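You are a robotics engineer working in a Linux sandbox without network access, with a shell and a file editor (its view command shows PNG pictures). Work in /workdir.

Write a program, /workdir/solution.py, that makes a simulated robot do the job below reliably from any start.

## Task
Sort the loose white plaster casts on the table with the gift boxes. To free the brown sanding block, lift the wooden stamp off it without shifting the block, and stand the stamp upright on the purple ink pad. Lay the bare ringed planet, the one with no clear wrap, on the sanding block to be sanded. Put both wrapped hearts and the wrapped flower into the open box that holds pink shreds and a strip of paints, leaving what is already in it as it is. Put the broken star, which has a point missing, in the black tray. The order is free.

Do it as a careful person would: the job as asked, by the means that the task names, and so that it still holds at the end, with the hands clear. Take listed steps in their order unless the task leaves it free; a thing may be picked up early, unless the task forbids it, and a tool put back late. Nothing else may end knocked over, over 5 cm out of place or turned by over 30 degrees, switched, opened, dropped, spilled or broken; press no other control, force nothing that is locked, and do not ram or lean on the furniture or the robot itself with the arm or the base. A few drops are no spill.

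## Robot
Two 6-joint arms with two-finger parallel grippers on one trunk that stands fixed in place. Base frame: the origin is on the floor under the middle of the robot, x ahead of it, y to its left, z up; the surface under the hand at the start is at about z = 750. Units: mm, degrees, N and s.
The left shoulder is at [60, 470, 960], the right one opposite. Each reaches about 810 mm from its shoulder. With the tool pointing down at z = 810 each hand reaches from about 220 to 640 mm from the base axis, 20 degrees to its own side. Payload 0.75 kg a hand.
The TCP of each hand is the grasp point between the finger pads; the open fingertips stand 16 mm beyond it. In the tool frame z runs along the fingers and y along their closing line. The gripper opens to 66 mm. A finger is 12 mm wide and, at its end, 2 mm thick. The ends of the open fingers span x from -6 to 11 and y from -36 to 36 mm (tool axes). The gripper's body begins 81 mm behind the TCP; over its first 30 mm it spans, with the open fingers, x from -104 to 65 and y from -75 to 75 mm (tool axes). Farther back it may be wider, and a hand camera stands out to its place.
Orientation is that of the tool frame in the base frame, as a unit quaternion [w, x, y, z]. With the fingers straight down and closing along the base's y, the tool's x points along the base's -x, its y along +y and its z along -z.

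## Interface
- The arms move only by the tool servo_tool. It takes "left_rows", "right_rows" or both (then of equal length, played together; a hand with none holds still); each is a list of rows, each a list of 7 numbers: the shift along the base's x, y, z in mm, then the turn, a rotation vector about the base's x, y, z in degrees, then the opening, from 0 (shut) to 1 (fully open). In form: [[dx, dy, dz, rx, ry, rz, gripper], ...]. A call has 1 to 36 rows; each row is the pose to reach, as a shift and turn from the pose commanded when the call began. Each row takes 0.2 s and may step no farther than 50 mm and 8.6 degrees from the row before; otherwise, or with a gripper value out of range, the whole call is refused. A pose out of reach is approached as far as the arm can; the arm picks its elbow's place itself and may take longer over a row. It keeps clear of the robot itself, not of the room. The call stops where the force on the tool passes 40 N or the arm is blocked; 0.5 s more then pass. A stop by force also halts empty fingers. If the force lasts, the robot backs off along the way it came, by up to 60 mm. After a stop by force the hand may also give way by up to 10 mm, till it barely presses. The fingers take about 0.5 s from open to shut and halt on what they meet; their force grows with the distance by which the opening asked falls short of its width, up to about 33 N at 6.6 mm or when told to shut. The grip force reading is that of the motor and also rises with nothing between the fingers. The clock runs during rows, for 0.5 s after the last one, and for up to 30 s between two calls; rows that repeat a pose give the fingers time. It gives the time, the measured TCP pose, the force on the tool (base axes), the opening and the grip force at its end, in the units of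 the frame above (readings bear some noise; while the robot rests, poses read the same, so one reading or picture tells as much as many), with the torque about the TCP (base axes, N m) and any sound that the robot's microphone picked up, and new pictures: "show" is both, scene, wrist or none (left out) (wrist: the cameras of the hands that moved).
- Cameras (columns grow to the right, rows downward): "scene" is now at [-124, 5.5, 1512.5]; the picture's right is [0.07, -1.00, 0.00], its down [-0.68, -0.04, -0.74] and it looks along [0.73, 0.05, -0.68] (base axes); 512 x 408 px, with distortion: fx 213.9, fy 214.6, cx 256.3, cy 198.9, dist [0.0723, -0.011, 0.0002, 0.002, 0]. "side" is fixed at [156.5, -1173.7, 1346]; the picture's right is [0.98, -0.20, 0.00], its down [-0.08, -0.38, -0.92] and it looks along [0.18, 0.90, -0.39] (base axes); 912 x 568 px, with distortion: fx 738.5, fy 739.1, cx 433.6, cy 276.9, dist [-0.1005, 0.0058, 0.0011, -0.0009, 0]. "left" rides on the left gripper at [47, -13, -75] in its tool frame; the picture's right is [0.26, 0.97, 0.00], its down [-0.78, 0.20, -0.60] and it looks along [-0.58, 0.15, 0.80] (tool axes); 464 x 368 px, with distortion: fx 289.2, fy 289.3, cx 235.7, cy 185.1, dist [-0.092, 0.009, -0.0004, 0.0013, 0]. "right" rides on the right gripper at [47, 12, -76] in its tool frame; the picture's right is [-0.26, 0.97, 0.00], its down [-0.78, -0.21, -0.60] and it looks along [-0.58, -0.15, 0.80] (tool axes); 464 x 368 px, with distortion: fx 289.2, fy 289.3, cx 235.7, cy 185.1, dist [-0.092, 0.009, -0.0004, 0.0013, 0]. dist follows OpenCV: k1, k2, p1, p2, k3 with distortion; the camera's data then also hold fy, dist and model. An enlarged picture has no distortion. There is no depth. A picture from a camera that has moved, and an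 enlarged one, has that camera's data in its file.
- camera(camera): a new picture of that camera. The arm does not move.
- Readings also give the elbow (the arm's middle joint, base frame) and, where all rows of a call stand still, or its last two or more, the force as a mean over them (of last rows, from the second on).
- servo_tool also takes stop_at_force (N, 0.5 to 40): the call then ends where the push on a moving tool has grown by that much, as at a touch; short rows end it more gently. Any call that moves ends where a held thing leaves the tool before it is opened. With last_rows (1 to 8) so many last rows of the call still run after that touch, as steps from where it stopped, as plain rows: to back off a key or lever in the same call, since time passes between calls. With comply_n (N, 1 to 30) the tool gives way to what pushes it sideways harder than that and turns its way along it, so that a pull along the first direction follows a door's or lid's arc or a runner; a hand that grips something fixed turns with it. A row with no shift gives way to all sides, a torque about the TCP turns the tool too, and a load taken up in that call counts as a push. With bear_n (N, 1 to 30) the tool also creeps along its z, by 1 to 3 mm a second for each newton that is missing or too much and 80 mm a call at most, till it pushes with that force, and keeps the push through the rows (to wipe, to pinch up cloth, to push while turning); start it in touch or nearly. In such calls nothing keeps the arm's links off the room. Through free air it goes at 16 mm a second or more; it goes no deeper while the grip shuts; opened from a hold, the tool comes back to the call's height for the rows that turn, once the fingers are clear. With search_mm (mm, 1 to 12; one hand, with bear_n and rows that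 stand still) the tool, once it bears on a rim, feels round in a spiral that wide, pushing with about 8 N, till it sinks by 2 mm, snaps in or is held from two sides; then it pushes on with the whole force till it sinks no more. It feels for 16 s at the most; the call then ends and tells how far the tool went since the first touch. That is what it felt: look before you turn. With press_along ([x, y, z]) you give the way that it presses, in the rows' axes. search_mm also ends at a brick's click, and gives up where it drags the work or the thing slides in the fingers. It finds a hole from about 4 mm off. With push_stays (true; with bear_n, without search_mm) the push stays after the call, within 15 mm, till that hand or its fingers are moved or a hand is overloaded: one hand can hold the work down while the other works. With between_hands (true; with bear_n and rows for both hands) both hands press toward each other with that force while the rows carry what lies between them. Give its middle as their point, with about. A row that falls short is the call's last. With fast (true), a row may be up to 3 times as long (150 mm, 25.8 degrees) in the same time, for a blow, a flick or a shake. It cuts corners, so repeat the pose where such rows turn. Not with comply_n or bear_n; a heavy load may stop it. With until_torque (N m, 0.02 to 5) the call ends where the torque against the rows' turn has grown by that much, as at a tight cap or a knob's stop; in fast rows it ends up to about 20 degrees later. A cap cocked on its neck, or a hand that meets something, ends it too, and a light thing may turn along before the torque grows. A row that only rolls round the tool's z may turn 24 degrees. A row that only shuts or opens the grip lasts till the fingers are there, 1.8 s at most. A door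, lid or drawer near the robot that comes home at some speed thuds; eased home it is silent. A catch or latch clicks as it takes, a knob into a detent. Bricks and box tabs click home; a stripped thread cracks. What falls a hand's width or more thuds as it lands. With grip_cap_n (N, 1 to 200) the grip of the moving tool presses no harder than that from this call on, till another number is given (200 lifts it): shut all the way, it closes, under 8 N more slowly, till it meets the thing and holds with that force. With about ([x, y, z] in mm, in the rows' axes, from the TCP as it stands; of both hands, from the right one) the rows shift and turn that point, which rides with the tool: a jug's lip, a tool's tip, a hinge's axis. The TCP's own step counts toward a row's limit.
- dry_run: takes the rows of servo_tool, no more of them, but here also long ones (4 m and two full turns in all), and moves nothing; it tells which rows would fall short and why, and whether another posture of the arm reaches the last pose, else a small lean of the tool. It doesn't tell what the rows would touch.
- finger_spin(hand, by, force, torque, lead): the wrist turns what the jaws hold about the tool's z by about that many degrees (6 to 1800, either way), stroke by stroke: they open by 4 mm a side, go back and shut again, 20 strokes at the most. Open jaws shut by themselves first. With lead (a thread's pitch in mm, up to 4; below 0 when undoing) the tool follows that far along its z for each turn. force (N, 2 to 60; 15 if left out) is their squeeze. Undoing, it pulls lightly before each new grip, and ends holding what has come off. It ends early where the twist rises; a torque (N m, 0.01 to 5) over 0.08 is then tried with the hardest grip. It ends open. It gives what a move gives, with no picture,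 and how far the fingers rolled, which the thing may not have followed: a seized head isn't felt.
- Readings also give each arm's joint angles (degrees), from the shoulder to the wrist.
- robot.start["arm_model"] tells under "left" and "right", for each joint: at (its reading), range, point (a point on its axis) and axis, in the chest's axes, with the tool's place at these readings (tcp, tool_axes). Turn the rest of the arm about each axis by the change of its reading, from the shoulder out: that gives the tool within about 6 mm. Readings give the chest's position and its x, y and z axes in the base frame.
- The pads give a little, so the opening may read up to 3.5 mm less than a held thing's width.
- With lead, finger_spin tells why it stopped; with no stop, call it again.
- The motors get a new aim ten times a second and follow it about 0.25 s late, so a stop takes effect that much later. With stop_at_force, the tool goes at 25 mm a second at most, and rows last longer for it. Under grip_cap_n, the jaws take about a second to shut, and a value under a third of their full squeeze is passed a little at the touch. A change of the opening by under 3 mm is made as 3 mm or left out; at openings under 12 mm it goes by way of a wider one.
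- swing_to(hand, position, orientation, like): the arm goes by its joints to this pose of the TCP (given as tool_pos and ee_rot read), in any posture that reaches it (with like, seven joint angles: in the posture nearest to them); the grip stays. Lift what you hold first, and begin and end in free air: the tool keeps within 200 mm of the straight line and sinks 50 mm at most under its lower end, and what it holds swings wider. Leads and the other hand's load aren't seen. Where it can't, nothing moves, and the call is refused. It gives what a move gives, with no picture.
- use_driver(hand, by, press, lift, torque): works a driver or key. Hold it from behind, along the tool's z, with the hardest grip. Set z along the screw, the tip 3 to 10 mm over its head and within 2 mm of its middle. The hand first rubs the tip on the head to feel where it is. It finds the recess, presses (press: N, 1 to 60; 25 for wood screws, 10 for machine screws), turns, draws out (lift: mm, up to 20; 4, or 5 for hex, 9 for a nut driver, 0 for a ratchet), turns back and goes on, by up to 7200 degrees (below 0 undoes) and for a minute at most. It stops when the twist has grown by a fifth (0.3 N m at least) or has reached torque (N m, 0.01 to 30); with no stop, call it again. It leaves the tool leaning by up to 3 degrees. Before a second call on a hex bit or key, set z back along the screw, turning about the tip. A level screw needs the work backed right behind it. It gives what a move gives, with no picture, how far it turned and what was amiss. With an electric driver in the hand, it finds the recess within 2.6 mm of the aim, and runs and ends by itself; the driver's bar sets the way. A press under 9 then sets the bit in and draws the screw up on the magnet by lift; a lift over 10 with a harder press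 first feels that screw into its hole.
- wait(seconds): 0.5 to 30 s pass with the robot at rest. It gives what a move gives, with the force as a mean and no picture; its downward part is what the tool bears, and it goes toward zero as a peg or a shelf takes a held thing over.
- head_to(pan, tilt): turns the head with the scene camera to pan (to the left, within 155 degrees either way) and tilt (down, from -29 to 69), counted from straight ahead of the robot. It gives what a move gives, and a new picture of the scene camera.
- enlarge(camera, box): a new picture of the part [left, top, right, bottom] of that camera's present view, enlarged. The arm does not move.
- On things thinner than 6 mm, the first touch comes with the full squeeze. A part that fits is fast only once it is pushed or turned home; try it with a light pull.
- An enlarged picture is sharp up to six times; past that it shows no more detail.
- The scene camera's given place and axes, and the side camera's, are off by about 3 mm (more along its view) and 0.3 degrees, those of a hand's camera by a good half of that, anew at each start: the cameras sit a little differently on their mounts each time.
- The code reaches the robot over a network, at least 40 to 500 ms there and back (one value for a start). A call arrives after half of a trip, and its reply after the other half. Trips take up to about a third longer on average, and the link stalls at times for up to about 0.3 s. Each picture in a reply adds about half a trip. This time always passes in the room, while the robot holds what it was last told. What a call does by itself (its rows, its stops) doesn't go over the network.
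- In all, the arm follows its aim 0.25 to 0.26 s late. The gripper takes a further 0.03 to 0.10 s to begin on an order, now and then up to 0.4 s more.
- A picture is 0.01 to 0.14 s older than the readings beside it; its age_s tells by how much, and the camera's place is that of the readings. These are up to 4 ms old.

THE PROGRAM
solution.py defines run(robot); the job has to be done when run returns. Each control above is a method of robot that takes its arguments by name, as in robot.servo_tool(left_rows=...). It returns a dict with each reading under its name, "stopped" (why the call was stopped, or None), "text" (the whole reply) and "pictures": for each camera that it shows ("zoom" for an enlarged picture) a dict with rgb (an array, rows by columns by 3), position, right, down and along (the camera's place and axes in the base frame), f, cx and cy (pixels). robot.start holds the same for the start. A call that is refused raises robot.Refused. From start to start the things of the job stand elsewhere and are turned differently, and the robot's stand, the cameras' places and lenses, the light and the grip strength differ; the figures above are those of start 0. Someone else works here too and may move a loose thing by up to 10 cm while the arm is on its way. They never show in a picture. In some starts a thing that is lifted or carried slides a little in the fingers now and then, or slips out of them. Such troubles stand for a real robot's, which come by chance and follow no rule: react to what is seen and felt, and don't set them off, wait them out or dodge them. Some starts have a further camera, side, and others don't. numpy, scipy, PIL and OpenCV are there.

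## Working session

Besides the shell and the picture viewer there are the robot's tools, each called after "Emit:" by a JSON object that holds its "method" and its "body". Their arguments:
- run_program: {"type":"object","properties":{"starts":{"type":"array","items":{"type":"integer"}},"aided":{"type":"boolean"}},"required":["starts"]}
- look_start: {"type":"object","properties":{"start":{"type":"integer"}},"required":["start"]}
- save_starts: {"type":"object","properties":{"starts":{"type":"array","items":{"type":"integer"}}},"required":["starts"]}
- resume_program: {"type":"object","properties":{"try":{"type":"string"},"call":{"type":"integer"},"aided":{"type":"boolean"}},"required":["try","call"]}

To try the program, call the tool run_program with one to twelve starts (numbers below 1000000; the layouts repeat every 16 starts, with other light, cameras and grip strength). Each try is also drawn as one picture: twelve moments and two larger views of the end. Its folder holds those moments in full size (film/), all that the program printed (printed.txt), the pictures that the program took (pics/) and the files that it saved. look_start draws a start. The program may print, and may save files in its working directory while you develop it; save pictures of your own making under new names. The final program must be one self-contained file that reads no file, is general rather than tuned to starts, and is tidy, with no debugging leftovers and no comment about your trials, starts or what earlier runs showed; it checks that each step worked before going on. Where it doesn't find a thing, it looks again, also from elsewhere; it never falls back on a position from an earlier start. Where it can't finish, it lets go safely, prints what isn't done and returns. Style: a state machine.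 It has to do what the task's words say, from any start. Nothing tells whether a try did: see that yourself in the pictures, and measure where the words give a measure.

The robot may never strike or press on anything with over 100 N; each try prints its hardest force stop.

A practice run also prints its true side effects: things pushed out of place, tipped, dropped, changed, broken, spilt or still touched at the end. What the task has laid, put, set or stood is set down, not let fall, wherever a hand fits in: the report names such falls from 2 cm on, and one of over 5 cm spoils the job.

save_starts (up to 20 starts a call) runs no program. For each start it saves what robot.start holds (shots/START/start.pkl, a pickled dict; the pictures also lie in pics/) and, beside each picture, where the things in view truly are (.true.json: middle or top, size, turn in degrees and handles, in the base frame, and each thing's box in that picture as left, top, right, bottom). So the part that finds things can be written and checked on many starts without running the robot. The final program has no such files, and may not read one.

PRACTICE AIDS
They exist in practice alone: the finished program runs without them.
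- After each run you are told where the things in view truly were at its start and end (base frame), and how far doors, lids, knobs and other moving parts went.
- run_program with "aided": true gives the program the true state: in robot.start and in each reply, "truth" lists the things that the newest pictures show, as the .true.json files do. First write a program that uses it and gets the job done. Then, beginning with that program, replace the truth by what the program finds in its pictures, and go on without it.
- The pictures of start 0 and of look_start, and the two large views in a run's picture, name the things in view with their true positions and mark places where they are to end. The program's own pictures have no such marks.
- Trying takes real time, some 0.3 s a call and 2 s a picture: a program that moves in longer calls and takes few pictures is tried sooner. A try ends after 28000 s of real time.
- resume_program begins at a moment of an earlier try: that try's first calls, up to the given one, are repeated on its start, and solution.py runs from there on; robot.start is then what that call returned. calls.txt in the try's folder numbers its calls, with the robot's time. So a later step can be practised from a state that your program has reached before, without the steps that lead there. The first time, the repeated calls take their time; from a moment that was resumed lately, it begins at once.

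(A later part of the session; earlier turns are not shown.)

Emit:
{"method": "run_program", "body": {"starts": [137,138,139,140,141,142,143,144,145,146]}}

```text
start 137: the program ran to its end; ended at 500 s after 247 calls; force stops 0; side effects: none; picture: runs/030_start137/film.png
truly, at the start (base frame, mm): stamp middle [464.0, -270.0, 820.0], turned -90.0 degrees; ink pad middle [460.0, -176.0, 757.0], turned 0.0 degrees; wrapped plaster heart middle [458.0, 250.0, 760.0], turned -179.0 degrees; sample box top [432.0, 79.0, 753.0], turned -88.0 degrees; wrapped plaster flower middle [454.0, 357.0, 760.0], turned -149.0 degrees; wrapped plaster heart middle [463.0, -90.0, 793.0], turned -90.0 degrees; plaster planet middle [465.0, -350.0, 761.0], turned 0.0 degrees; sanding block middle [465.0, -270.0, 766.0], turned -90.0 degrees; broken plaster star middle [432.0, -514.0, 759.0], turned 10.0 degrees; black tray top [584.0, -430.0, 754.0], turned 101.0 degrees; sample box tuck flap middle [526.0, 82.0, 928.0], turned to 59.0 degrees (shut 0.0, open 90.0); sample box lid middle [506.0, 81.0, 855.0], turned to 115.0 degrees (shut 0.0, open 150.0); paper shred middle [399.0, 117.0, 781.0], its own corners [[379.0, 184.0, 799.0], [422.0, 52.0, 775.0], [425.0, 55.0, 774.0], [384.0, 184.0, 799.0]], 100% lying open; plaster rocket middle [421.0, 78.0, 781.0], turned -89.0 degrees; orange paint pot lid middle [459.0, 38.0, 797.0], turned to -0.0 degrees (shut 0.0, open 160.0); wrapped plaster star middle [427.0, 20.0, 779.0], turned -52.0 degrees
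truly, at the end (base frame, mm): stamp middle [467.0, -179.0, 803.0], turned -171.0 degrees; ink pad middle [461.0, -175.0, 757.0], turned 0.0 degrees; wrapped plaster heart middle [422.0, 73.0, 803.0], turned 148.0 degrees; wrapped plaster flower middle [415.0, 142.0, 799.0], turned -163.0 degrees; wrapped plaster heart middle [401.0, 8.0, 794.0], turned -139.0 degrees; plaster planet middle [461.0, -270.0, 790.0], turned -88.0 degrees; sanding block middle [465.0, -271.0, 766.0], turned -90.0 degrees; broken plaster star middle [588.0, -434.0, 764.0], turned 9.0 degrees; black tray top [585.0, -430.0, 754.0], turned 101.0 degrees; gift box lid middle [623.0, 485.0, 965.0], turned to -0.0 degrees (shut 0.0, open 150.0); gift box middle [623.0, 501.0, 948.0], turned -1.0 degrees; gift box lid middle [642.0, 402.0, 965.0], turned to -0.0 degrees (shut 0.0, open 150.0); gift box lid middle [642.0, 498.0, 909.0], turned to -0.0 degrees (shut 0.0, open 150.0); card offcut middle [500.0, -550.0, 751.0], turned -90.0 degrees; gift box middle [642.0, 386.0, 948.0], turned 180.0 degrees; gift box middle [642.0, 514.0, 892.0], turned 1.0 degrees
truly, parts that move: sample box tuck flap turns from 0 (shut) to 90 (open) degrees: 59 at the start, 59 to 59 on the way, 59 at the end; sample box lid turns from 0 (shut) to 150 (open) degrees: 115 at the start, 115 to 115 on the way, 115 at the end; orange paint pot lid turns from 0 (shut) to 160 (open) degrees: -0 at the start, -0 to -0 on the way, -0 at the end; gift box lid turns from 0 (shut) to 150 (open) degrees: -0 at the start, -0 to -0 on the way, -0 at the end; gift box lid turns from 0 (shut) to 150 (open) degrees: -0 at the start, -0 to -0 on the way, -0 at the end; gift box lid turns from 0 (shut) to 150 (open) degrees: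 -0 at the start, -0 to -0 on the way, -0 at the end; gift box lid turns from 0 (shut) to 150 (open) degrees: -0 at the start, -0 to -0 on the way, -0 at the end; blue paint pot lid turns from 0 (shut) to 160 (open) degrees: -0 at the start, -0 to -0 on the way, -0 at the end
Done.

start 138: the program ran to its end; ended at 632 s after 263 calls; force stops 1, the hardest at 40 N; side effects: none; picture: runs/030_start138/film.png
truly, at the start (base frame, mm): stamp middle [414.0, -170.0, 820.0], turned -90.0 degrees; ink pad middle [410.0, -76.0, 757.0], turned 0.0 degrees; wrapped plaster heart middle [406.0, 460.0, 760.0], turned -73.0 degrees; sample box top [382.0, 179.0, 753.0], turned -88.0 degrees; wrapped plaster flower middle [405.0, 548.0, 760.0], turned -66.0 degrees; wrapped plaster heart middle [413.0, 10.0, 793.0], turned -90.0 degrees; plaster planet middle [415.0, -250.0, 761.0], turned 0.0 degrees; sanding block middle [415.0, -170.0, 766.0], turned -90.0 degrees; broken plaster star middle [401.0, -484.0, 759.0], turned -1.0 degrees; black tray top [562.0, -342.0, 754.0], turned 70.0 degrees; sample box tuck flap middle [476.0, 182.0, 928.0], turned to 59.0 degrees (shut 0.0, open 90.0); sample box lid middle [456.0, 181.0, 855.0], turned to 115.0 degrees (shut 0.0, open 150.0); yellow paint pot lid middle [408.0, 195.0, 797.0], turned to -0.0 degrees (shut 0.0, open 160.0); green paint pot lid middle [409.0, 166.0, 797.0], turned to -0.0 degrees (shut 0.0, open 160.0); brown paint pot lid middle [407.0, 224.0, 797.0], turned to -0.0 degrees (shut 0.0, open 160.0); orange paint pot lid middle [409.0, 138.0, 797.0], turned to -0.0 degrees (shut 0.0, open 160.0)
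truly, at the end (base frame, mm): stamp middle [416.0, -78.0, 803.0], turned -169.0 degrees; ink pad middle [411.0, -78.0, 757.0], turned 1.0 degrees; wrapped plaster heart middle [362.0, 178.0, 803.0], turned -115.0 degrees; wrapped plaster flower middle [363.0, 113.0, 798.0], turned -134.0 degrees; wrapped plaster heart middle [364.0, 235.0, 800.0], turned -102.0 degrees; plaster planet middle [409.0, -166.0, 790.0], turned -88.0 degrees; sanding block middle [415.0, -169.0, 766.0], turned -90.0 degrees; broken plaster star middle [558.0, -346.0, 764.0], turned -1.0 degrees; black tray top [563.0, -342.0, 754.0], turned 70.0 degrees; gift box lid middle [573.0, 585.0, 965.0], turned to -0.0 degrees (shut 0.0, open 150.0); gift box lid middle [592.0, 502.0, 965.0], turned to -0.0 degrees (shut 0.0, open 150.0); gift box middle [573.0, 601.0, 948.0], turned -1.0 degrees; gift box middle [592.0, 486.0, 948.0], turned 180.0 degrees; gift box lid middle [592.0, 598.0, 909.0], turned to -0.0 degrees (shut 0.0, open 150.0); gift box lid middle [600.0, 479.0, 909.0], turned to -0.0 degrees (shut 0.0, open 150.0); gift box middle [599.0, 495.0, 892.0], turned 2.0 degrees
truly, parts that move: sample box tuck flap turns from 0 (shut) to 90 (open) degrees: 59 at the start, 59 to 59 on the way, 59 at the end; sample box lid turns from 0 (shut) to 150 (open) degrees: 115 at the start, 115 to 115 on the way, 115 at the end; yellow paint pot lid turns from 0 (shut) to 160 (open) degrees: -0 at the start, -0 to -0 on the way, -0 at the end; green paint pot lid turns from 0 (shut) to 160 (open) degrees: -0 at the start, -0 to -0 on the way, -0 at the end; brown paint pot lid turns from 0 (shut) to 160 (open) degrees: -0 at the start, -0 to -0 on the way, -0 at the end; orange paint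 pot lid turns from 0 (shut) to 160 (open) degrees: -0 at the start, -0 to -0 on the way, -0 at the end; gift box lid turns from 0 (shut) to 150 (open) degrees: -0 at the start, -0 to -0 on the way, -0 at the end; gift box lid turns from 0 (shut) to 150 (open) degrees: -0 at the start, -0 to -0 on the way, -0 at the end
Trouble in 'carry': the left arm was stopped: stopped in row 9 (left hand): the held thing left the tool; the commanded pose is now the measured one
Done.

start 139: the program ran to its end; ended at 409 s after 211 calls; force stops 0; side effects: none; picture: runs/030_start139/film.png
truly, at the start (base frame, mm): stamp middle [364.0, -220.0, 820.0], turned -90.0 degrees; ink pad middle [360.0, -126.0, 757.0], turned 0.0 degrees; wrapped plaster heart middle [327.0, 310.0, 760.0], turned -57.0 degrees; sample box top [332.0, 129.0, 753.0], turned -88.0 degrees; wrapped plaster flower middle [336.0, 414.0, 760.0], turned -20.0 degrees; wrapped plaster heart middle [363.0, -40.0, 793.0], turned -90.0 degrees; plaster planet middle [365.0, -300.0, 761.0], turned 0.0 degrees; sanding block middle [365.0, -220.0, 766.0], turned -90.0 degrees; broken plaster star middle [440.0, -495.0, 759.0], turned 94.0 degrees; black tray top [480.0, -370.0, 754.0], turned -89.0 degrees; sample box tuck flap middle [426.0, 132.0, 928.0], turned to 59.0 degrees (shut 0.0, open 90.0); sample box lid middle [406.0, 131.0, 855.0], turned to 115.0 degrees (shut 0.0, open 150.0); gift box lid middle [553.0, 94.0, 965.0], turned to -0.0 degrees (shut 0.0, open 150.0); gift box middle [553.0, 78.0, 948.0], turned -180.0 degrees; orange paint pot lid middle [360.0, 88.0, 797.0], turned to -0.0 degrees (shut 0.0, open 160.0); green paint pot lid middle [359.0, 116.0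, 797.0], turned to -0.0 degrees (shut 0.0, open 160.0)
truly, at the end (base frame, mm): stamp middle [363.0, -125.0, 803.0], turned -177.0 degrees; ink pad middle [361.0, -126.0, 757.0], turned 0.0 degrees; wrapped plaster heart middle [320.0, 123.0, 803.0], turned 52.0 degrees; wrapped plaster flower middle [296.0, 205.0, 791.0], turned -93.0 degrees; wrapped plaster heart middle [307.0, 83.0, 796.0], turned -153.0 degrees; plaster planet middle [365.0, -220.0, 791.0], turned -74.0 degrees; sanding block middle [364.0, -220.0, 766.0], turned -90.0 degrees; broken plaster star middle [483.0, -365.0, 764.0], turned 142.0 degrees; black tray top [480.0, -370.0, 754.0], turned -89.0 degrees; gift box lid middle [523.0, 535.0, 965.0], turned to -0.0 degrees (shut 0.0, open 150.0); gift box middle [523.0, 551.0, 948.0], turned -1.0 degrees; gift box lid middle [542.0, 452.0, 965.0], turned to -0.0 degrees (shut 0.0, open 150.0); gift box middle [542.0, 436.0, 948.0], turned 180.0 degrees; gift box lid middle [542.0, 548.0, 909.0], turned to -0.0 degrees (shut 0.0, open 150.0); gift box lid middle [550.0, 429.0, 909.0], turned to -0.0 degrees (shut 0.0, open 150.0); gift box middle [542.0, 564.0, 892.0], turned 1.0 degrees
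truly, parts that move: sample box tuck flap turns from 0 (shut) to 90 (open) degrees: 59 at the start, 59 to 59 on the way, 59 at the end; sample box lid turns from 0 (shut) to 150 (open) degrees: 115 at the start, 115 to 115.3 on the way, 115.3 at the end; gift box lid turns from 0 (shut) to 150 (open) degrees: -0 at the start, -0 to -0 on the way, -0 at the end; orange paint pot lid turns from 0 (shut) to 160 (open) degrees: -0 at the start, -0 to -0 on the way, -0 at the end; green paint pot lid turns from 0 (shut) to 160 (open) degrees: -0 at the start, -0 to -0 on the way, -0 at the end; gift box lid turns from 0 (shut) to 150 (open) degrees: -0 at the start, -0 to -0 on the way, -0 at the end; gift box lid turns from 0 (shut) to 150 (open) degrees: -0 at the start, -0 to -0 on the way, -0 at the end; gift box lid turns from 0 (shut) to 150 (open) degrees: -0 at the start, -0 to -0 on the way, -0 at the end
Done.

start 140: the program ran to its end; ended at 485 s after 255 calls; force stops 1, the hardest at 40 N; side effects: none; picture: runs/030_start140/film.png
truly, at the start (base frame, mm): stamp middle [314.0, -220.0, 820.0], turned -90.0 degrees; ink pad middle [310.0, -126.0, 757.0], turned 0.0 degrees; wrapped plaster heart middle [296.0, 295.0, 760.0], turned -9.0 degrees; sample box top [282.0, 129.0, 753.0], turned -88.0 degrees; wrapped plaster flower middle [281.0, 387.0, 760.0], turned 3.0 degrees; wrapped plaster heart middle [313.0, -40.0, 793.0], turned -90.0 degrees; plaster planet middle [315.0, -300.0, 761.0], turned 0.0 degrees; sanding block middle [315.0, -220.0, 766.0], turned -90.0 degrees; broken plaster star middle [286.0, -429.0, 759.0], turned 160.0 degrees; black tray top [430.0, -370.0, 754.0], turned -89.0 degrees; sample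 box tuck flap middle [376.0, 132.0, 928.0], turned to 59.0 degrees (shut 0.0, open 90.0); sample box lid middle [356.0, 131.0, 855.0], turned to 115.0 degrees (shut 0.0, open 150.0); gift box lid middle [503.0, 94.0, 965.0], turned to -0.0 degrees (shut 0.0, open 150.0); gift box middle [503.0, 78.0, 948.0], turned -180.0 degrees; gift box lid middle [506.0, 71.0, 909.0], turned to -0.0 degrees (shut 0.0, open 150.0); gift box lid middle [486.0, -19.0, 909.0], turned to -0.0 degrees (shut 0.0, open 150.0)
truly, at the end (base frame, mm): stamp middle [307.0, -124.0, 803.0], turned -3.0 degrees; ink pad middle [310.0, -126.0, 757.0], turned 0.0 degrees; wrapped plaster heart middle [270.0, 125.0, 804.0], turned -71.0 degrees; wrapped plaster flower middle [270.0, 188.0, 799.0], turned -46.0 degrees; wrapped plaster heart middle [265.0, 67.0, 798.0], turned -88.0 degrees; plaster planet middle [310.0, -218.0, 790.0], turned -78.0 degrees; sanding block middle [315.0, -220.0, 766.0], turned -90.0 degrees; broken plaster star middle [431.0, -366.0, 764.0], turned 159.0 degrees; black tray top [430.0, -370.0, 754.0], turned -89.0 degrees; gift box lid middle [473.0, 535.0, 965.0], turned to -0.0 degrees (shut 0.0, open 150.0); gift box middle [473.0, 551.0, 948.0], turned -1.0 degrees; gift box lid middle [492.0, 452.0, 965.0], turned to -0.0 degrees (shut 0.0, open 150.0); gift box middle [492.0, 436.0, 948.0], turned 180.0 degrees; gift box lid middle [492.0, 548.0, 909.0], turned to -0.0 degrees (shut 0.0, open 150.0); gift box lid middle [500.0, 429.0, 909.0], turned to -0.0 degrees (shut 0.0, open 150.0); gift box middle [492.0, 564.0, 892.0], turned 1.0 degrees
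truly, parts that move: sample box tuck flap turns from 0 (shut) to 90 (open) degrees: 59 at the start, 59 to 59 on the way, 59 at the end; sample box lid turns from 0 (shut) to 150 (open) degrees: 115 at the start, 115 to 115.1 on the way, 115.1 at the end; gift box lid turns from 0 (shut) to 150 (open) degrees: -0 at the start, -0 to -0 on the way, -0 at the end; gift box lid turns from 0 (shut) to 150 (open) degrees: -0 at the start, -0 to -0 on the way, -0 at the end; gift box lid turns from 0 (shut) to 150 (open) degrees: -0 at the start, -0 to -0 on the way, -0 at the end; gift box lid turns from 0 (shut) to 150 (open) degrees: -0 at the start, -0 to -0 on the way, -0 at the end; gift box lid turns from 0 (shut) to 150 (open) degrees: -0 at the start, -0 to -0 on the way, -0 at the end; gift box lid turns from 0 (shut) to 150 (open) degrees: -0 at the start, -0 to -0 on the way, -0 at the end
Trouble in 'descend': the left arm was stopped: stopped in row 6 (left hand): the force on the tool passed its limit at 40 N (the readings are from after the stop); the commanded pose is now the measured one
Done.

start 141: the program ran to its end; ended at 752 s after 405 calls; force stops 0; side effects: stock heart was dropped, not set down; wrapped plaster heart was let fall 74 cm into its place; picture: runs/030_start141/film.png
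truly, at the start (base frame, mm): stamp middle [414.0, -170.0, 820.0], turned -90.0 degrees; ink pad middle [410.0, -76.0, 757.0], turned 0.0 degrees; wrapped plaster heart middle [413.0, 340.0, 760.0], turned -90.0 degrees; sample box top [382.0, 179.0, 753.0], turned -88.0 degrees; wrapped plaster flower middle [377.0, 413.0, 760.0], turned -172.0 degrees; wrapped plaster heart middle [413.0, 10.0, 793.0], turned -90.0 degrees; plaster planet middle [415.0, -250.0, 761.0], turned 0.0 degrees; sanding block middle [415.0, -170.0, 766.0], turned -90.0 degrees; broken plaster star middle [408.0, -429.0, 759.0], turned 74.0 degrees; black tray top [530.0, -320.0, 754.0], turned -89.0 degrees; gift box lid middle [596.0, -134.0, 909.0], turned to -0.0 degrees (shut 0.0, open 150.0); gift box middle [597.0, -118.0, 892.0], turned -2.0 degrees; sample box tuck flap middle [476.0, 182.0, 928.0], turned to 59.0 degrees (shut 0.0, open 90.0); gift box lid middle [602.0, -92.0, 853.0], turned to -0.0 degrees (shut 0.0, open 150.0); gift box middle [603.0, -107.0, 836.0], turned -178.0 degrees; sample box lid middle [456.0, 181.0, 855.0], turned to 115.0 degrees (shut 0.0, open 150.0)
truly, at the end (base frame, mm): stamp middle [420.0, -81.0, 803.0], turned -159.0 degrees; ink pad middle [411.0, -75.0, 757.0], turned 0.0 degrees; wrapped plaster heart middle [364.0, 110.0, 798.0], turned -68.0 degrees; sample box top [382.0, 179.0, 753.0], turned -88.0 degrees; wrapped plaster flower middle [369.0, 237.0, 799.0], turned 124.0 degrees; wrapped plaster heart middle [207.0, 28.0, 56.0], turned 96.0 degrees; plaster planet middle [413.0, -170.0, 790.0], turned -114.0 degrees; sanding block middle [415.0, -170.0, 766.0], turned -90.0 degrees; broken plaster star middle [529.0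, -325.0, 764.0], turned 32.0 degrees; black tray top [531.0, -320.0, 754.0], turned -89.0 degrees; gift box lid middle [573.0, 585.0, 965.0], turned to -0.0 degrees (shut 0.0, open 150.0); gift box lid middle [592.0, 502.0, 965.0], turned to -0.0 degrees (shut 0.0, open 150.0); gift box middle [573.0, 601.0, 948.0], turned 0.0 degrees; gift box middle [592.0, 486.0, 948.0], turned 180.0 degrees; gift box lid middle [593.0, 598.0, 909.0], turned to -0.0 degrees (shut 0.0, open 150.0); gift box lid middle [600.0, 479.0, 909.0], turned to -0.0 degrees (shut 0.0, open 150.0)
truly, parts that move: gift box lid turns from 0 (shut) to 150 (open) degrees: -0 at the start, -0 to -0 on the way, -0 at the end; sample box tuck flap turns from 0 (shut) to 90 (open) degrees: 59 at the start, 59 to 59 on the way, 59 at the end; gift box lid turns from 0 (shut) to 150 (open) degrees: -0 at the start, -0 to -0 on the way, -0 at the end; sample box lid turns from 0 (shut) to 150 (open) degrees: 115 at the start, 115 to 115.1 on the way, 115.1 at the end; gift box lid turns from 0 (shut) to 150 (open) degrees: -0 at the start, -0 to -0 on the way, -0 at the end; gift box lid turns from 0 (shut) to 150 (open) degrees: -0 at the start, -0 to -0 on the way, -0 at the end; gift box lid turns from 0 (shut) to 150 (open) degrees: -0 at the start, -0 to -0 on the way, -0 at the end; gift box lid turns from 0 (shut) to 150 (open) degrees: -0 at the start, -0 to -0 on the way, -0 at the end
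Trouble in 'carry': the right arm was stopped: stopped in row 16 (right hand): the held thing left the tool; the commanded pose is now the measured one
Not done: a heart wasn't found.

start 142: the program ran to its end; ended at 636 s after 325 calls; force stops 0; side effects: none; picture: runs/030_start142/film.png
truly, at the start (base frame, mm): stamp middle [314.0, -120.0, 820.0], turned -90.0 degrees; ink pad middle [310.0, -26.0, 757.0], turned 0.0 degrees; wrapped plaster heart middle [292.0, 435.0, 760.0], turned 116.0 degrees; sample box top [282.0, 229.0, 753.0], turned -88.0 degrees; wrapped plaster flower middle [303.0, 535.0, 760.0], turned -46.0 degrees; wrapped plaster heart middle [313.0, 60.0, 793.0], turned -90.0 degrees; plaster planet middle [315.0, -200.0, 761.0], turned 0.0 degrees; sanding block middle [315.0, -120.0, 766.0], turned -90.0 degrees; broken plaster star middle [282.0, -361.0, 759.0], turned -81.0 degrees; black tray top [430.0, -270.0, 754.0], turned -89.0 degrees; gift box lid middle [496.0, -84.0, 909.0], turned to -0.0 degrees (shut 0.0, open 150.0); gift box middle [497.0, -68.0, 892.0], turned -2.0 degrees; sample box tuck flap middle [376.0, 232.0, 928.0], turned to 59.0 degrees (shut 0.0, open 90.0); gift box lid middle [502.0, -42.0, 853.0], turned to -0.0 degrees (shut 0.0, open 150.0); gift box middle [503.0, -57.0, 836.0], turned -178.0 degrees; gift box middle [487.0, 65.0, 892.0], turned -178.0 degrees
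truly, at the end (base frame, mm): stamp middle [312.0, -29.0, 803.0], turned -6.0 degrees; ink pad middle [311.0, -26.0, 757.0], turned 0.0 degrees; wrapped plaster heart middle [268.0, 155.0, 799.0], turned 37.0 degrees; wrapped plaster flower middle [258.0, 211.0, 797.0], turned -152.0 degrees; wrapped plaster heart middle [260.0, 293.0, 799.0], turned -104.0 degrees; plaster planet middle [312.0, -122.0, 790.0], turned -95.0 degrees; sanding block middle [314.0, -123.0, 766.0], turned -90.0 degrees; broken plaster star middle [428.0, -267.0, 764.0], turned -144.0 degrees; black tray top [430.0, -270.0, 754.0], turned -89.0 degrees; gift box lid middle [492.0, 552.0, 965.0], turned to -0.0 degrees (shut 0.0, open 150.0); gift box lid middle [473.0, 635.0, 965.0], turned to -0.0 degrees (shut 0.0, open 150.0); gift box middle [492.0, 536.0, 948.0], turned 180.0 degrees; gift box middle [473.0, 651.0, 948.0], turned 0.0 degrees; gift box lid middle [500.0, 529.0, 909.0], turned to -0.0 degrees (shut 0.0, open 150.0); gift box lid middle [516.0, 395.0, 965.0], turned to -0.0 degrees (shut 0.0, open 150.0); gift box middle [516.0, 411.0, 948.0], turned 0.0 degrees
truly, parts that move: gift box lid turns from 0 (shut) to 150 (open) degrees: -0 at the start, -0 to -0 on the way, -0 at the end; sample box tuck flap turns from 0 (shut) to 90 (open) degrees: 59 at the start, 59 to 59 on the way, 59 at the end; gift box lid turns from 0 (shut) to 150 (open) degrees: -0 at the start, -0 to -0 on the way, -0 at the end; gift box lid turns from 0 (shut) to 150 (open) degrees: -0 at the start, -0 to -0 on the way, -0 at the end; gift box lid turns from 0 (shut) to 150 (open) degrees: -0 at the start, -0 to -0 on the way, -0 at the end; gift box lid turns from 0 (shut) to 150 (open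) degrees: -0 at the start, -0 to -0 on the way, -0 at the end; gift box lid turns from 0 (shut) to 150 (open) degrees: -0 at the start, -0 to -0 on the way, -0 at the end; gift box lid turns from 0 (shut) to 150 (open) degrees: -0 at the start, -0 to -0 on the way, -0 at the end
Trouble in 'carry': the left arm was stopped: stopped in row 32 (left hand): the held thing left the tool; the commanded pose is now the measured one
Done.

start 143: the program ran to its end; ended at 755 s after 369 calls; force stops 0; side effects: sample box was pushed out of place; picture: runs/030_start143/film.png
truly, at the start (base frame, mm): stamp middle [414.0, -170.0, 820.0], turned -90.0 degrees; ink pad middle [410.0, -76.0, 757.0], turned 0.0 degrees; wrapped plaster heart middle [413.0, 340.0, 760.0], turned -90.0 degrees; sample box top [382.0, 179.0, 753.0], turned -88.0 degrees; wrapped plaster flower middle [389.0, 441.0, 760.0], turned 91.0 degrees; wrapped plaster heart middle [413.0, 10.0, 793.0], turned -90.0 degrees; plaster planet middle [415.0, -250.0, 761.0], turned 0.0 degrees; sanding block middle [415.0, -170.0, 766.0], turned -90.0 degrees; broken plaster star middle [430.0, -327.0, 759.0], turned 4.0 degrees; black tray top [530.0, -320.0, 754.0], turned -89.0 degrees; sample box tuck flap middle [476.0, 182.0, 928.0], turned to 59.0 degrees (shut 0.0, open 90.0); gift box lid middle [596.0, -134.0, 909.0], turned to -0.0 degrees (shut 0.0, open 150.0); gift box middle [597.0, -118.0, 892.0], turned -2.0 degrees; sponge middle [415.0, 10.0, 767.0]; gift box lid middle [602.0, -92.0, 853.0], turned to -0.0 degrees (shut 0.0, open 150.0); sample box lid middle [456.0, 181.0, 855.0], turned to 115.0 degrees (shut 0.0, open 150.0)
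truly, at the end (base frame, mm): stamp middle [414.0, -82.0, 803.0], turned -178.0 degrees; ink pad middle [410.0, -76.0, 757.0], turned 0.0 degrees; wrapped plaster heart middle [411.0, 383.0, 760.0], turned -80.0 degrees; sample box top [390.0, 245.0, 753.0], turned -93.0 degrees; wrapped plaster flower middle [376.0, 308.0, 799.0], turned 61.0 degrees; wrapped plaster heart middle [364.0, 185.0, 798.0], turned -73.0 degrees; plaster planet middle [408.0, -170.0, 790.0], turned -80.0 degrees; sanding block middle [415.0, -169.0, 766.0], turned -90.0 degrees; broken plaster star middle [531.0, -326.0, 764.0], turned 4.0 degrees; black tray top [530.0, -320.0, 754.0], turned -89.0 degrees; gift box lid middle [573.0, 585.0, 965.0], turned to -0.0 degrees (shut 0.0, open 150.0); gift box lid middle [592.0, 502.0, 965.0], turned to -0.0 degrees (shut 0.0, open 150.0); gift box middle [573.0, 601.0, 948.0], turned -1.0 degrees; gift box middle [592.0, 486.0, 948.0], turned 180.0 degrees; gift box lid middle [600.0, 479.0, 909.0], turned to -0.0 degrees (shut 0.0, open 150.0); gift box lid middle [593.0, 598.0, 909.0], turned to -0.0 degrees (shut 0.0, open 150.0)
truly, parts that move: sample box tuck flap turns from 0 (shut) to 90 (open) degrees: 59 at the start, 58.9 to 59 on the way, 58.9 at the end; gift box lid turns from 0 (shut) to 150 (open) degrees: -0 at the start, -0 to -0 on the way, -0 at the end; gift box lid turns from 0 (shut) to 150 (open) degrees: -0 at the start, -0 to -0 on the way, -0 at the end; sample box lid turns from 0 (shut) to 150 (open) degrees: 115 at the start, 113 to 115 on the way, 113 at the end; gift box lid turns from 0 (shut) to 150 (open) degrees: -0 at the start, -0 to -0 on the way, -0 at the end; gift box lid turns from 0 (shut)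 to 150 (open) degrees: -0 at the start, -0 to -0 on the way, -0 at the end; gift box lid turns from 0 (shut) to 150 (open) degrees: -0 at the start, -0 to -0 on the way, -0 at the end; gift box lid turns from 0 (shut) to 150 (open) degrees: -0 at the start, -0 to -0 on the way, -0 at the end
Trouble in 'set_down': the heart doesn't get down to its place
Not done: a heart wasn't found.

start 144: the program ran to its end; ended at 435 s after 212 calls; force stops 0; side effects: none; picture: runs/030_start144/film.png
truly, at the start (base frame, mm): stamp middle [364.0, -120.0, 820.0], turned -90.0 degrees; ink pad middle [360.0, -26.0, 757.0], turned 0.0 degrees; wrapped plaster heart middle [355.0, 420.0, 760.0], turned -169.0 degrees; sample box top [332.0, 229.0, 753.0], turned -88.0 degrees; wrapped plaster flower middle [366.0, 571.0, 761.0], turned -17.0 degrees; wrapped plaster heart middle [363.0, 60.0, 793.0], turned -90.0 degrees; plaster planet middle [365.0, -200.0, 761.0], turned 0.0 degrees; sanding block middle [365.0, -120.0, 766.0], turned -90.0 degrees; broken plaster star middle [325.0, -375.0, 759.0], turned 80.0 degrees; black tray top [503.0, -286.0, 754.0], turned 65.0 degrees; sample box tuck flap middle [426.0, 232.0, 928.0], turned to 59.0 degrees (shut 0.0, open 90.0); sample box lid middle [406.0, 231.0, 855.0], turned to 115.0 degrees (shut 0.0, open 150.0); gift box lid middle [553.0, 194.0, 965.0], turned to -0.0 degrees (shut 0.0, open 150.0); pink paint pot lid middle [360.0, 159.0, 797.0], turned to -0.0 degrees (shut 0.0, open 160.0); orange paint pot lid middle [359.0, 188.0, 797.0], turned to -0.0 degrees (shut 0.0, open 160.0); green paint pot lid middle [359.0, 216.0, 797.0], turned to -0.0 degrees (shut 0.0, open 160.0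)
truly, at the end (base frame, mm): stamp middle [356.0, -24.0, 803.0], turned -9.0 degrees; ink pad middle [360.0, -26.0, 757.0], turned 0.0 degrees; wrapped plaster heart middle [320.0, 222.0, 803.0], turned 117.0 degrees; wrapped plaster flower middle [310.0, 162.0, 798.0], turned -71.0 degrees; wrapped plaster heart middle [313.0, 296.0, 799.0], turned -107.0 degrees; plaster planet middle [361.0, -119.0, 790.0], turned -54.0 degrees; sanding block middle [364.0, -122.0, 766.0], turned -90.0 degrees; broken plaster star middle [508.0, -285.0, 764.0], turned 118.0 degrees; black tray top [504.0, -286.0, 754.0], turned 65.0 degrees; gift box lid middle [542.0, 552.0, 965.0], turned to -0.0 degrees (shut 0.0, open 150.0); gift box lid middle [523.0, 635.0, 965.0], turned to -0.0 degrees (shut 0.0, open 150.0); gift box middle [542.0, 536.0, 948.0], turned 180.0 degrees; gift box middle [523.0, 651.0, 948.0], turned -1.0 degrees; gift box lid middle [549.0, 529.0, 909.0], turned to -0.0 degrees (shut 0.0, open 150.0); gift box lid middle [565.0, 395.0, 965.0], turned to -0.0 degrees (shut 0.0, open 150.0); gift box middle [549.0, 545.0, 892.0], turned 2.0 degrees
truly, parts that move: sample box tuck flap turns from 0 (shut) to 90 (open) degrees: 59 at the start, 59 to 59 on the way, 59 at the end; sample box lid turns from 0 (shut) to 150 (open) degrees: 115 at the start, 115 to 115.2 on the way, 115.2 at the end; gift box lid turns from 0 (shut) to 150 (open) degrees: -0 at the start, -0 to -0 on the way, -0 at the end; pink paint pot lid turns from 0 (shut) to 160 (open) degrees: -0 at the start, -0 to -0 on the way, -0 at the end; orange paint pot lid turns from 0 (shut) to 160 (open) degrees: -0 at the start, -0 to -0 on the way, -0 at the end; green paint pot lid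 turns from 0 (shut) to 160 (open) degrees: -0 at the start, -0 to -0 on the way, -0 at the end; gift box lid turns from 0 (shut) to 150 (open) degrees: -0 at the start, -0 to -0 on the way, -0 at the end; gift box lid turns from 0 (shut) to 150 (open) degrees: -0 at the start, -0 to -0 on the way, -0 at the end
Done.

start 145: the program ran to its end; ended at 596 s after 257 calls; force stops 0; side effects: sample paints tipped; picture: runs/030_start145/film.png
truly, at the start (base frame, mm): stamp middle [414.0, -270.0, 820.0], turned -90.0 degrees; ink pad middle [410.0, -176.0, 757.0], turned 0.0 degrees; wrapped plaster heart middle [389.0, 250.0, 760.0], turned 93.0 degrees; sample box top [382.0, 79.0, 753.0], turned -88.0 degrees; wrapped plaster flower middle [398.0, 396.0, 760.0], turned 115.0 degrees; wrapped plaster heart middle [413.0, -90.0, 793.0], turned -90.0 degrees; plaster planet middle [415.0, -350.0, 761.0], turned 0.0 degrees; sanding block middle [415.0, -270.0, 766.0], turned -90.0 degrees; broken plaster star middle [393.0, -463.0, 759.0], turned -129.0 degrees; black tray top [530.0, -420.0, 754.0], turned -89.0 degrees; sample box tuck flap middle [476.0, 82.0, 928.0], turned to 59.0 degrees (shut 0.0, open 90.0); sample box lid middle [456.0, 81.0, 855.0], turned to 115.0 degrees (shut 0.0, open 150.0); orange paint pot lid middle [409.0, 38.0, 797.0], turned to -0.0 degrees (shut 0.0, open 160.0); green paint pot lid middle [409.0, 66.0, 797.0], turned to -0.0 degrees (shut 0.0, open 160.0); pink paint pot lid middle [410.0, 9.0, 797.0], turned to -0.0 degrees (shut 0.0, open 160.0); yellow paint pot lid middle [408.0, 95.0, 797.0], turned to -0.0 degrees (shut 0.0, open 160.0)
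truly, at the end (base frame, mm): stamp middle [411.0, -173.0, 803.0], turned -6.0 degrees; ink pad middle [411.0, -176.0, 757.0], turned 0.0 degrees; wrapped plaster heart middle [369.0, 87.0, 802.0], turned 59.0 degrees; sample box top [384.0, 80.0, 753.0], turned -88.0 degrees; wrapped plaster flower middle [347.0, 142.0, 791.0], turned 92.0 degrees; wrapped plaster heart middle [367.0, 27.0, 798.0], turned -161.0 degrees; plaster planet middle [410.0, -267.0, 790.0], turned -81.0 degrees; sanding block middle [415.0, -269.0, 766.0], turned -90.0 degrees; broken plaster star middle [531.0, -417.0, 764.0], turned -149.0 degrees; black tray top [530.0, -420.0, 754.0], turned -89.0 degrees; gift box lid middle [573.0, 485.0, 965.0], turned to -0.0 degrees (shut 0.0, open 150.0); gift box middle [573.0, 501.0, 948.0], turned -1.0 degrees; gift box lid middle [592.0, 402.0, 965.0], turned to -0.0 degrees (shut 0.0, open 150.0); gift box lid middle [592.0, 498.0, 909.0], turned to -0.0 degrees (shut 0.0, open 150.0); gift box middle [592.0, 386.0, 948.0], turned 180.0 degrees; gift box middle [592.0, 514.0, 892.0], turned 1.0 degrees
truly, parts that move: sample box tuck flap turns from 0 (shut) to 90 (open) degrees: 59 at the start, 59 to 59 on the way, 59 at the end; sample box lid turns from 0 (shut) to 150 (open) degrees: 115 at the start, 115 to 116.4 on the way, 116.4 at the end; orange paint pot lid turns from 0 (shut) to 160 (open) degrees: -0 at the start, -0 to -0 on the way, -0 at the end; green paint pot lid turns from 0 (shut) to 160 (open) degrees: -0 at the start, -0 to -0 on the way, -0 at the end; pink paint pot lid turns from 0 (shut) to 160 (open) degrees: -0 at the start, -0 to -0 on the way, -0 at the end; yellow paint pot lid turns from 0 (shut) to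 160 (open) degrees: -0 at the start, -0 to -0 on the way, -0 at the end; gift box lid turns from 0 (shut) to 150 (open) degrees: -0 at the start, -0 to -0 on the way, -0 at the end; gift box lid turns from 0 (shut) to 150 (open) degrees: -0 at the start, -0 to -0 on the way, -0 at the end
Trouble in 'descend': the left arm was stopped: it fell short
Done.

start 146: the program ran to its end; ended at 588 s after 245 calls; force stops 0; side effects: none; picture: runs/030_start146/film.png
truly, at the start (base frame, mm): stamp middle [364.0, -170.0, 820.0], turned -90.0 degrees; ink pad middle [360.0, -76.0, 757.0], turned 0.0 degrees; wrapped plaster heart middle [326.0, 345.0, 760.0], turned -167.0 degrees; sample box top [332.0, 179.0, 753.0], turned -88.0 degrees; wrapped plaster flower middle [353.0, 487.0, 760.0], turned -155.0 degrees; wrapped plaster heart middle [363.0, 10.0, 793.0], turned -90.0 degrees; plaster planet middle [365.0, -250.0, 761.0], turned 0.0 degrees; sanding block middle [365.0, -170.0, 766.0], turned -90.0 degrees; broken plaster star middle [337.0, -335.0, 759.0], turned -176.0 degrees; black tray top [501.0, -329.0, 754.0], turned 88.0 degrees; sample box tuck flap middle [426.0, 182.0, 928.0], turned to 59.0 degrees (shut 0.0, open 90.0); gift box lid middle [546.0, -134.0, 909.0], turned to -0.0 degrees (shut 0.0, open 150.0); gift box middle [547.0, -118.0, 892.0], turned -2.0 degrees; sample box lid middle [406.0, 181.0, 855.0], turned to 115.0 degrees (shut 0.0, open 150.0); gift box lid middle [552.0, -92.0, 853.0], turned to -0.0 degrees (shut 0.0, open 150.0); gift box middle [553.0, -107.0, 836.0], turned -178.0 degrees
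truly, at the end (base frame, mm): stamp middle [367.0, -79.0, 803.0], turned -179.0 degrees; ink pad middle [361.0, -75.0, 757.0], turned 0.0 degrees; wrapped plaster heart middle [311.0, 166.0, 801.0], turned 180.0 degrees; wrapped plaster flower middle [315.0, 112.0, 798.0], turned 157.0 degrees; wrapped plaster heart middle [312.0, 244.0, 799.0], turned -104.0 degrees; plaster planet middle [364.0, -172.0, 790.0], turned -88.0 degrees; sanding block middle [365.0, -170.0, 766.0], turned -90.0 degrees; broken plaster star middle [506.0, -327.0, 764.0], turned -179.0 degrees; black tray top [501.0, -329.0, 754.0], turned 88.0 degrees; gift box lid middle [523.0, 585.0, 965.0], turned to -0.0 degrees (shut 0.0, open 150.0); gift box lid middle [542.0, 502.0, 965.0], turned to -0.0 degrees (shut 0.0, open 150.0); gift box middle [523.0, 601.0, 948.0], turned -1.0 degrees; gift box middle [542.0, 486.0, 948.0], turned 180.0 degrees; gift box lid middle [550.0, 479.0, 909.0], turned to -0.0 degrees (shut 0.0, open 150.0); gift box lid middle [543.0, 598.0, 909.0], turned to -0.0 degrees (shut 0.0, open 150.0); gift box middle [549.0, 495.0, 892.0], turned 2.0 degrees
truly, parts that move: sample box tuck flap turns from 0 (shut) to 90 (open) degrees: 59 at the start, 59 to 59 on the way, 59 at the end; gift box lid turns from 0 (shut) to 150 (open) degrees: -0 at the start, -0 to -0 on the way, -0 at the end; sample box lid turns from 0 (shut) to 150 (open) degrees: 115 at the start, 115 to 115.2 on the way, 115.2 at the end; gift box lid turns from 0 (shut) to 150 (open) degrees: -0 at the start, -0 to -0 on the way, -0 at the end; gift box lid turns from 0 (shut) to 150 (open) degrees: -0 at the start, -0 to -0 on the way, -0 at the end; gift box lid turns from 0 (shut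) to 150 (open) degrees: -0 at the start, -0 to -0 on the way, -0 at the end; gift box lid turns from 0 (shut) to 150 (open) degrees: -0 at the start, -0 to -0 on the way, -0 at the end; gift box lid turns from 0 (shut) to 150 (open) degrees: -0 at the start, -0 to -0 on the way, -0 at the end
Trouble in 'carry': the left arm was stopped: stopped in row 5 (left hand): the held thing left the tool; the commanded pose is now the measured one
Trouble in 'grip': the fingers missed the heart
Done.
```

```bash
cd /workdir; ls runs/030_start143 runs/030_start143/film; ls runs/030_start143/pics | grep png | tr '\n' ' '; head -5 runs/030_start143/calls.txt; cat runs/030_start143/printed.txt
```

```text
runs/030_start143:
calls.txt
film
film.png
pics
printed.txt
solution.py

runs/030_start143/film:
00_0s.png
01_46s.png
02_86s.png
03_129s.png
04_187s.png
05_257s.png
06_347s.png
07_454s.png
08_576s.png
09_642s.png
10_720s.png
11_755s.png
000_left.png 000_right.png 000_scene.png 000_side.png 004_scene.png 005_scene.png 006_zoom.png 007_zoom.png 008_zoom.png 009_zoom.png 010_zoom.png 011_zoom.png 012_zoom.png 013_zoom.png 014_zoom.png 015_zoom.png 018_left.png 020_left.png 023_left.png 025_left.png 028_left.png 032_right.png 035_right.png 038_right.png 040_right.png 043_right.png 049_right.png 056_right.png 082_scene.png 083_zoom.png 084_zoom.png 085_zoom.png 086_zoom.png 087_scene.png 088_zoom.png 089_zoom.png 090_zoom.png 091_zoom.png 092_zoom.png 093_zoom.png 094_zoom.png 095_zoom.png 096_zoom.png 097_zoom.png 100_left.png 102_left.png 106_right.png 108_right.png 111_right.png 118_left.png 124_left.png 137_scene.png 138_zoom.png 139_zoom.png 140_zoom.png 141_zoom.png 142_scene.png 143_zoom.png 144_zoom.png 145_zoom.png 146_zoom.png 147_zoom.png 148_zoom.png 149_zoom.png 150_zoom.png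 151_zoom.png 152_zoom.png 154_left.png 157_left.png 160_right.png 163_right.png 165_right.png 170_right.png 176_right.png 189_scene.png 190_zoom.png 191_zoom.png 192_zoom.png 193_zoom.png 194_scene.png 195_zoom.png 196_zoom.png 197_zoom.png 198_zoom.png 199_zoom.png 200_zoom.png 201_zoom.png 202_zoom.png 203_zoom.png 204_zoom.png 206_left.png 208_left.png 212_right.png 214_right.png 216_right.png 221_right.png 231_right.png 246_scene.png 247_zoom.png 248_zoom.png 249_zoom.png 250_zoom.png 251_scene.png 252_zoom.png 253_zoom.png 254_zoom.png 255_zoom.png 256_zoom.png 257_zoom.png 258_zoom.png 259_zoom.png 260_zoom.png 261_zoom.png 263_left.png 265_left.png 269_right.png 271_right.png 273_right.png 278_right.png 287_scene.png 288_zoom.png 289_zoom.png 290_zoom.png 291_zoom.png 292_scene.png 293_zoom.png 294_zoom.png 295_zoom.png 296_zoom.png 297_zoom.png 298_zoom.png 299_zoom.png 300_zoom.png 301_zoom.png 302_zoom.png 304_left.png 306_left.png 309_right.png 312_right.png 314_right.png 318_right.png 329_right.png 341_scene.png 342_zoom.png 343_zoom.png 344_zoom.png 345_zoom.png 346_scene.png 347_zoom.png 348_zoom.png 349_zoom.png 350_zoom.png 351_zoom.png 352_zoom.png 353_zoom.png 354_zoom.png 355_zoom.png 356_zoom.png 358_left.png 360_left.png 363_right.png 365_right.png 367_right.png 372_left.png 382_left.png 394_scene.png 395_zoom.png 396_zoom.png 397_zoom.png 398_zoom.png 399_scene.png 400_zoom.png 401_zoom.png 402_zoom.png 403_zoom.png 404_zoom.png 405_zoom.png 406_zoom.png 407_zoom.png 408_zoom.png 409_zoom.png 1 4.7 s servo_tool
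2 10.3 s servo_tool
3 11.7 s head_to
4 12.1 s camera
5 12.5 s enlarge
Trouble in 'set_down': the heart doesn't get down to its place
Not done: a heart wasn't found.
```

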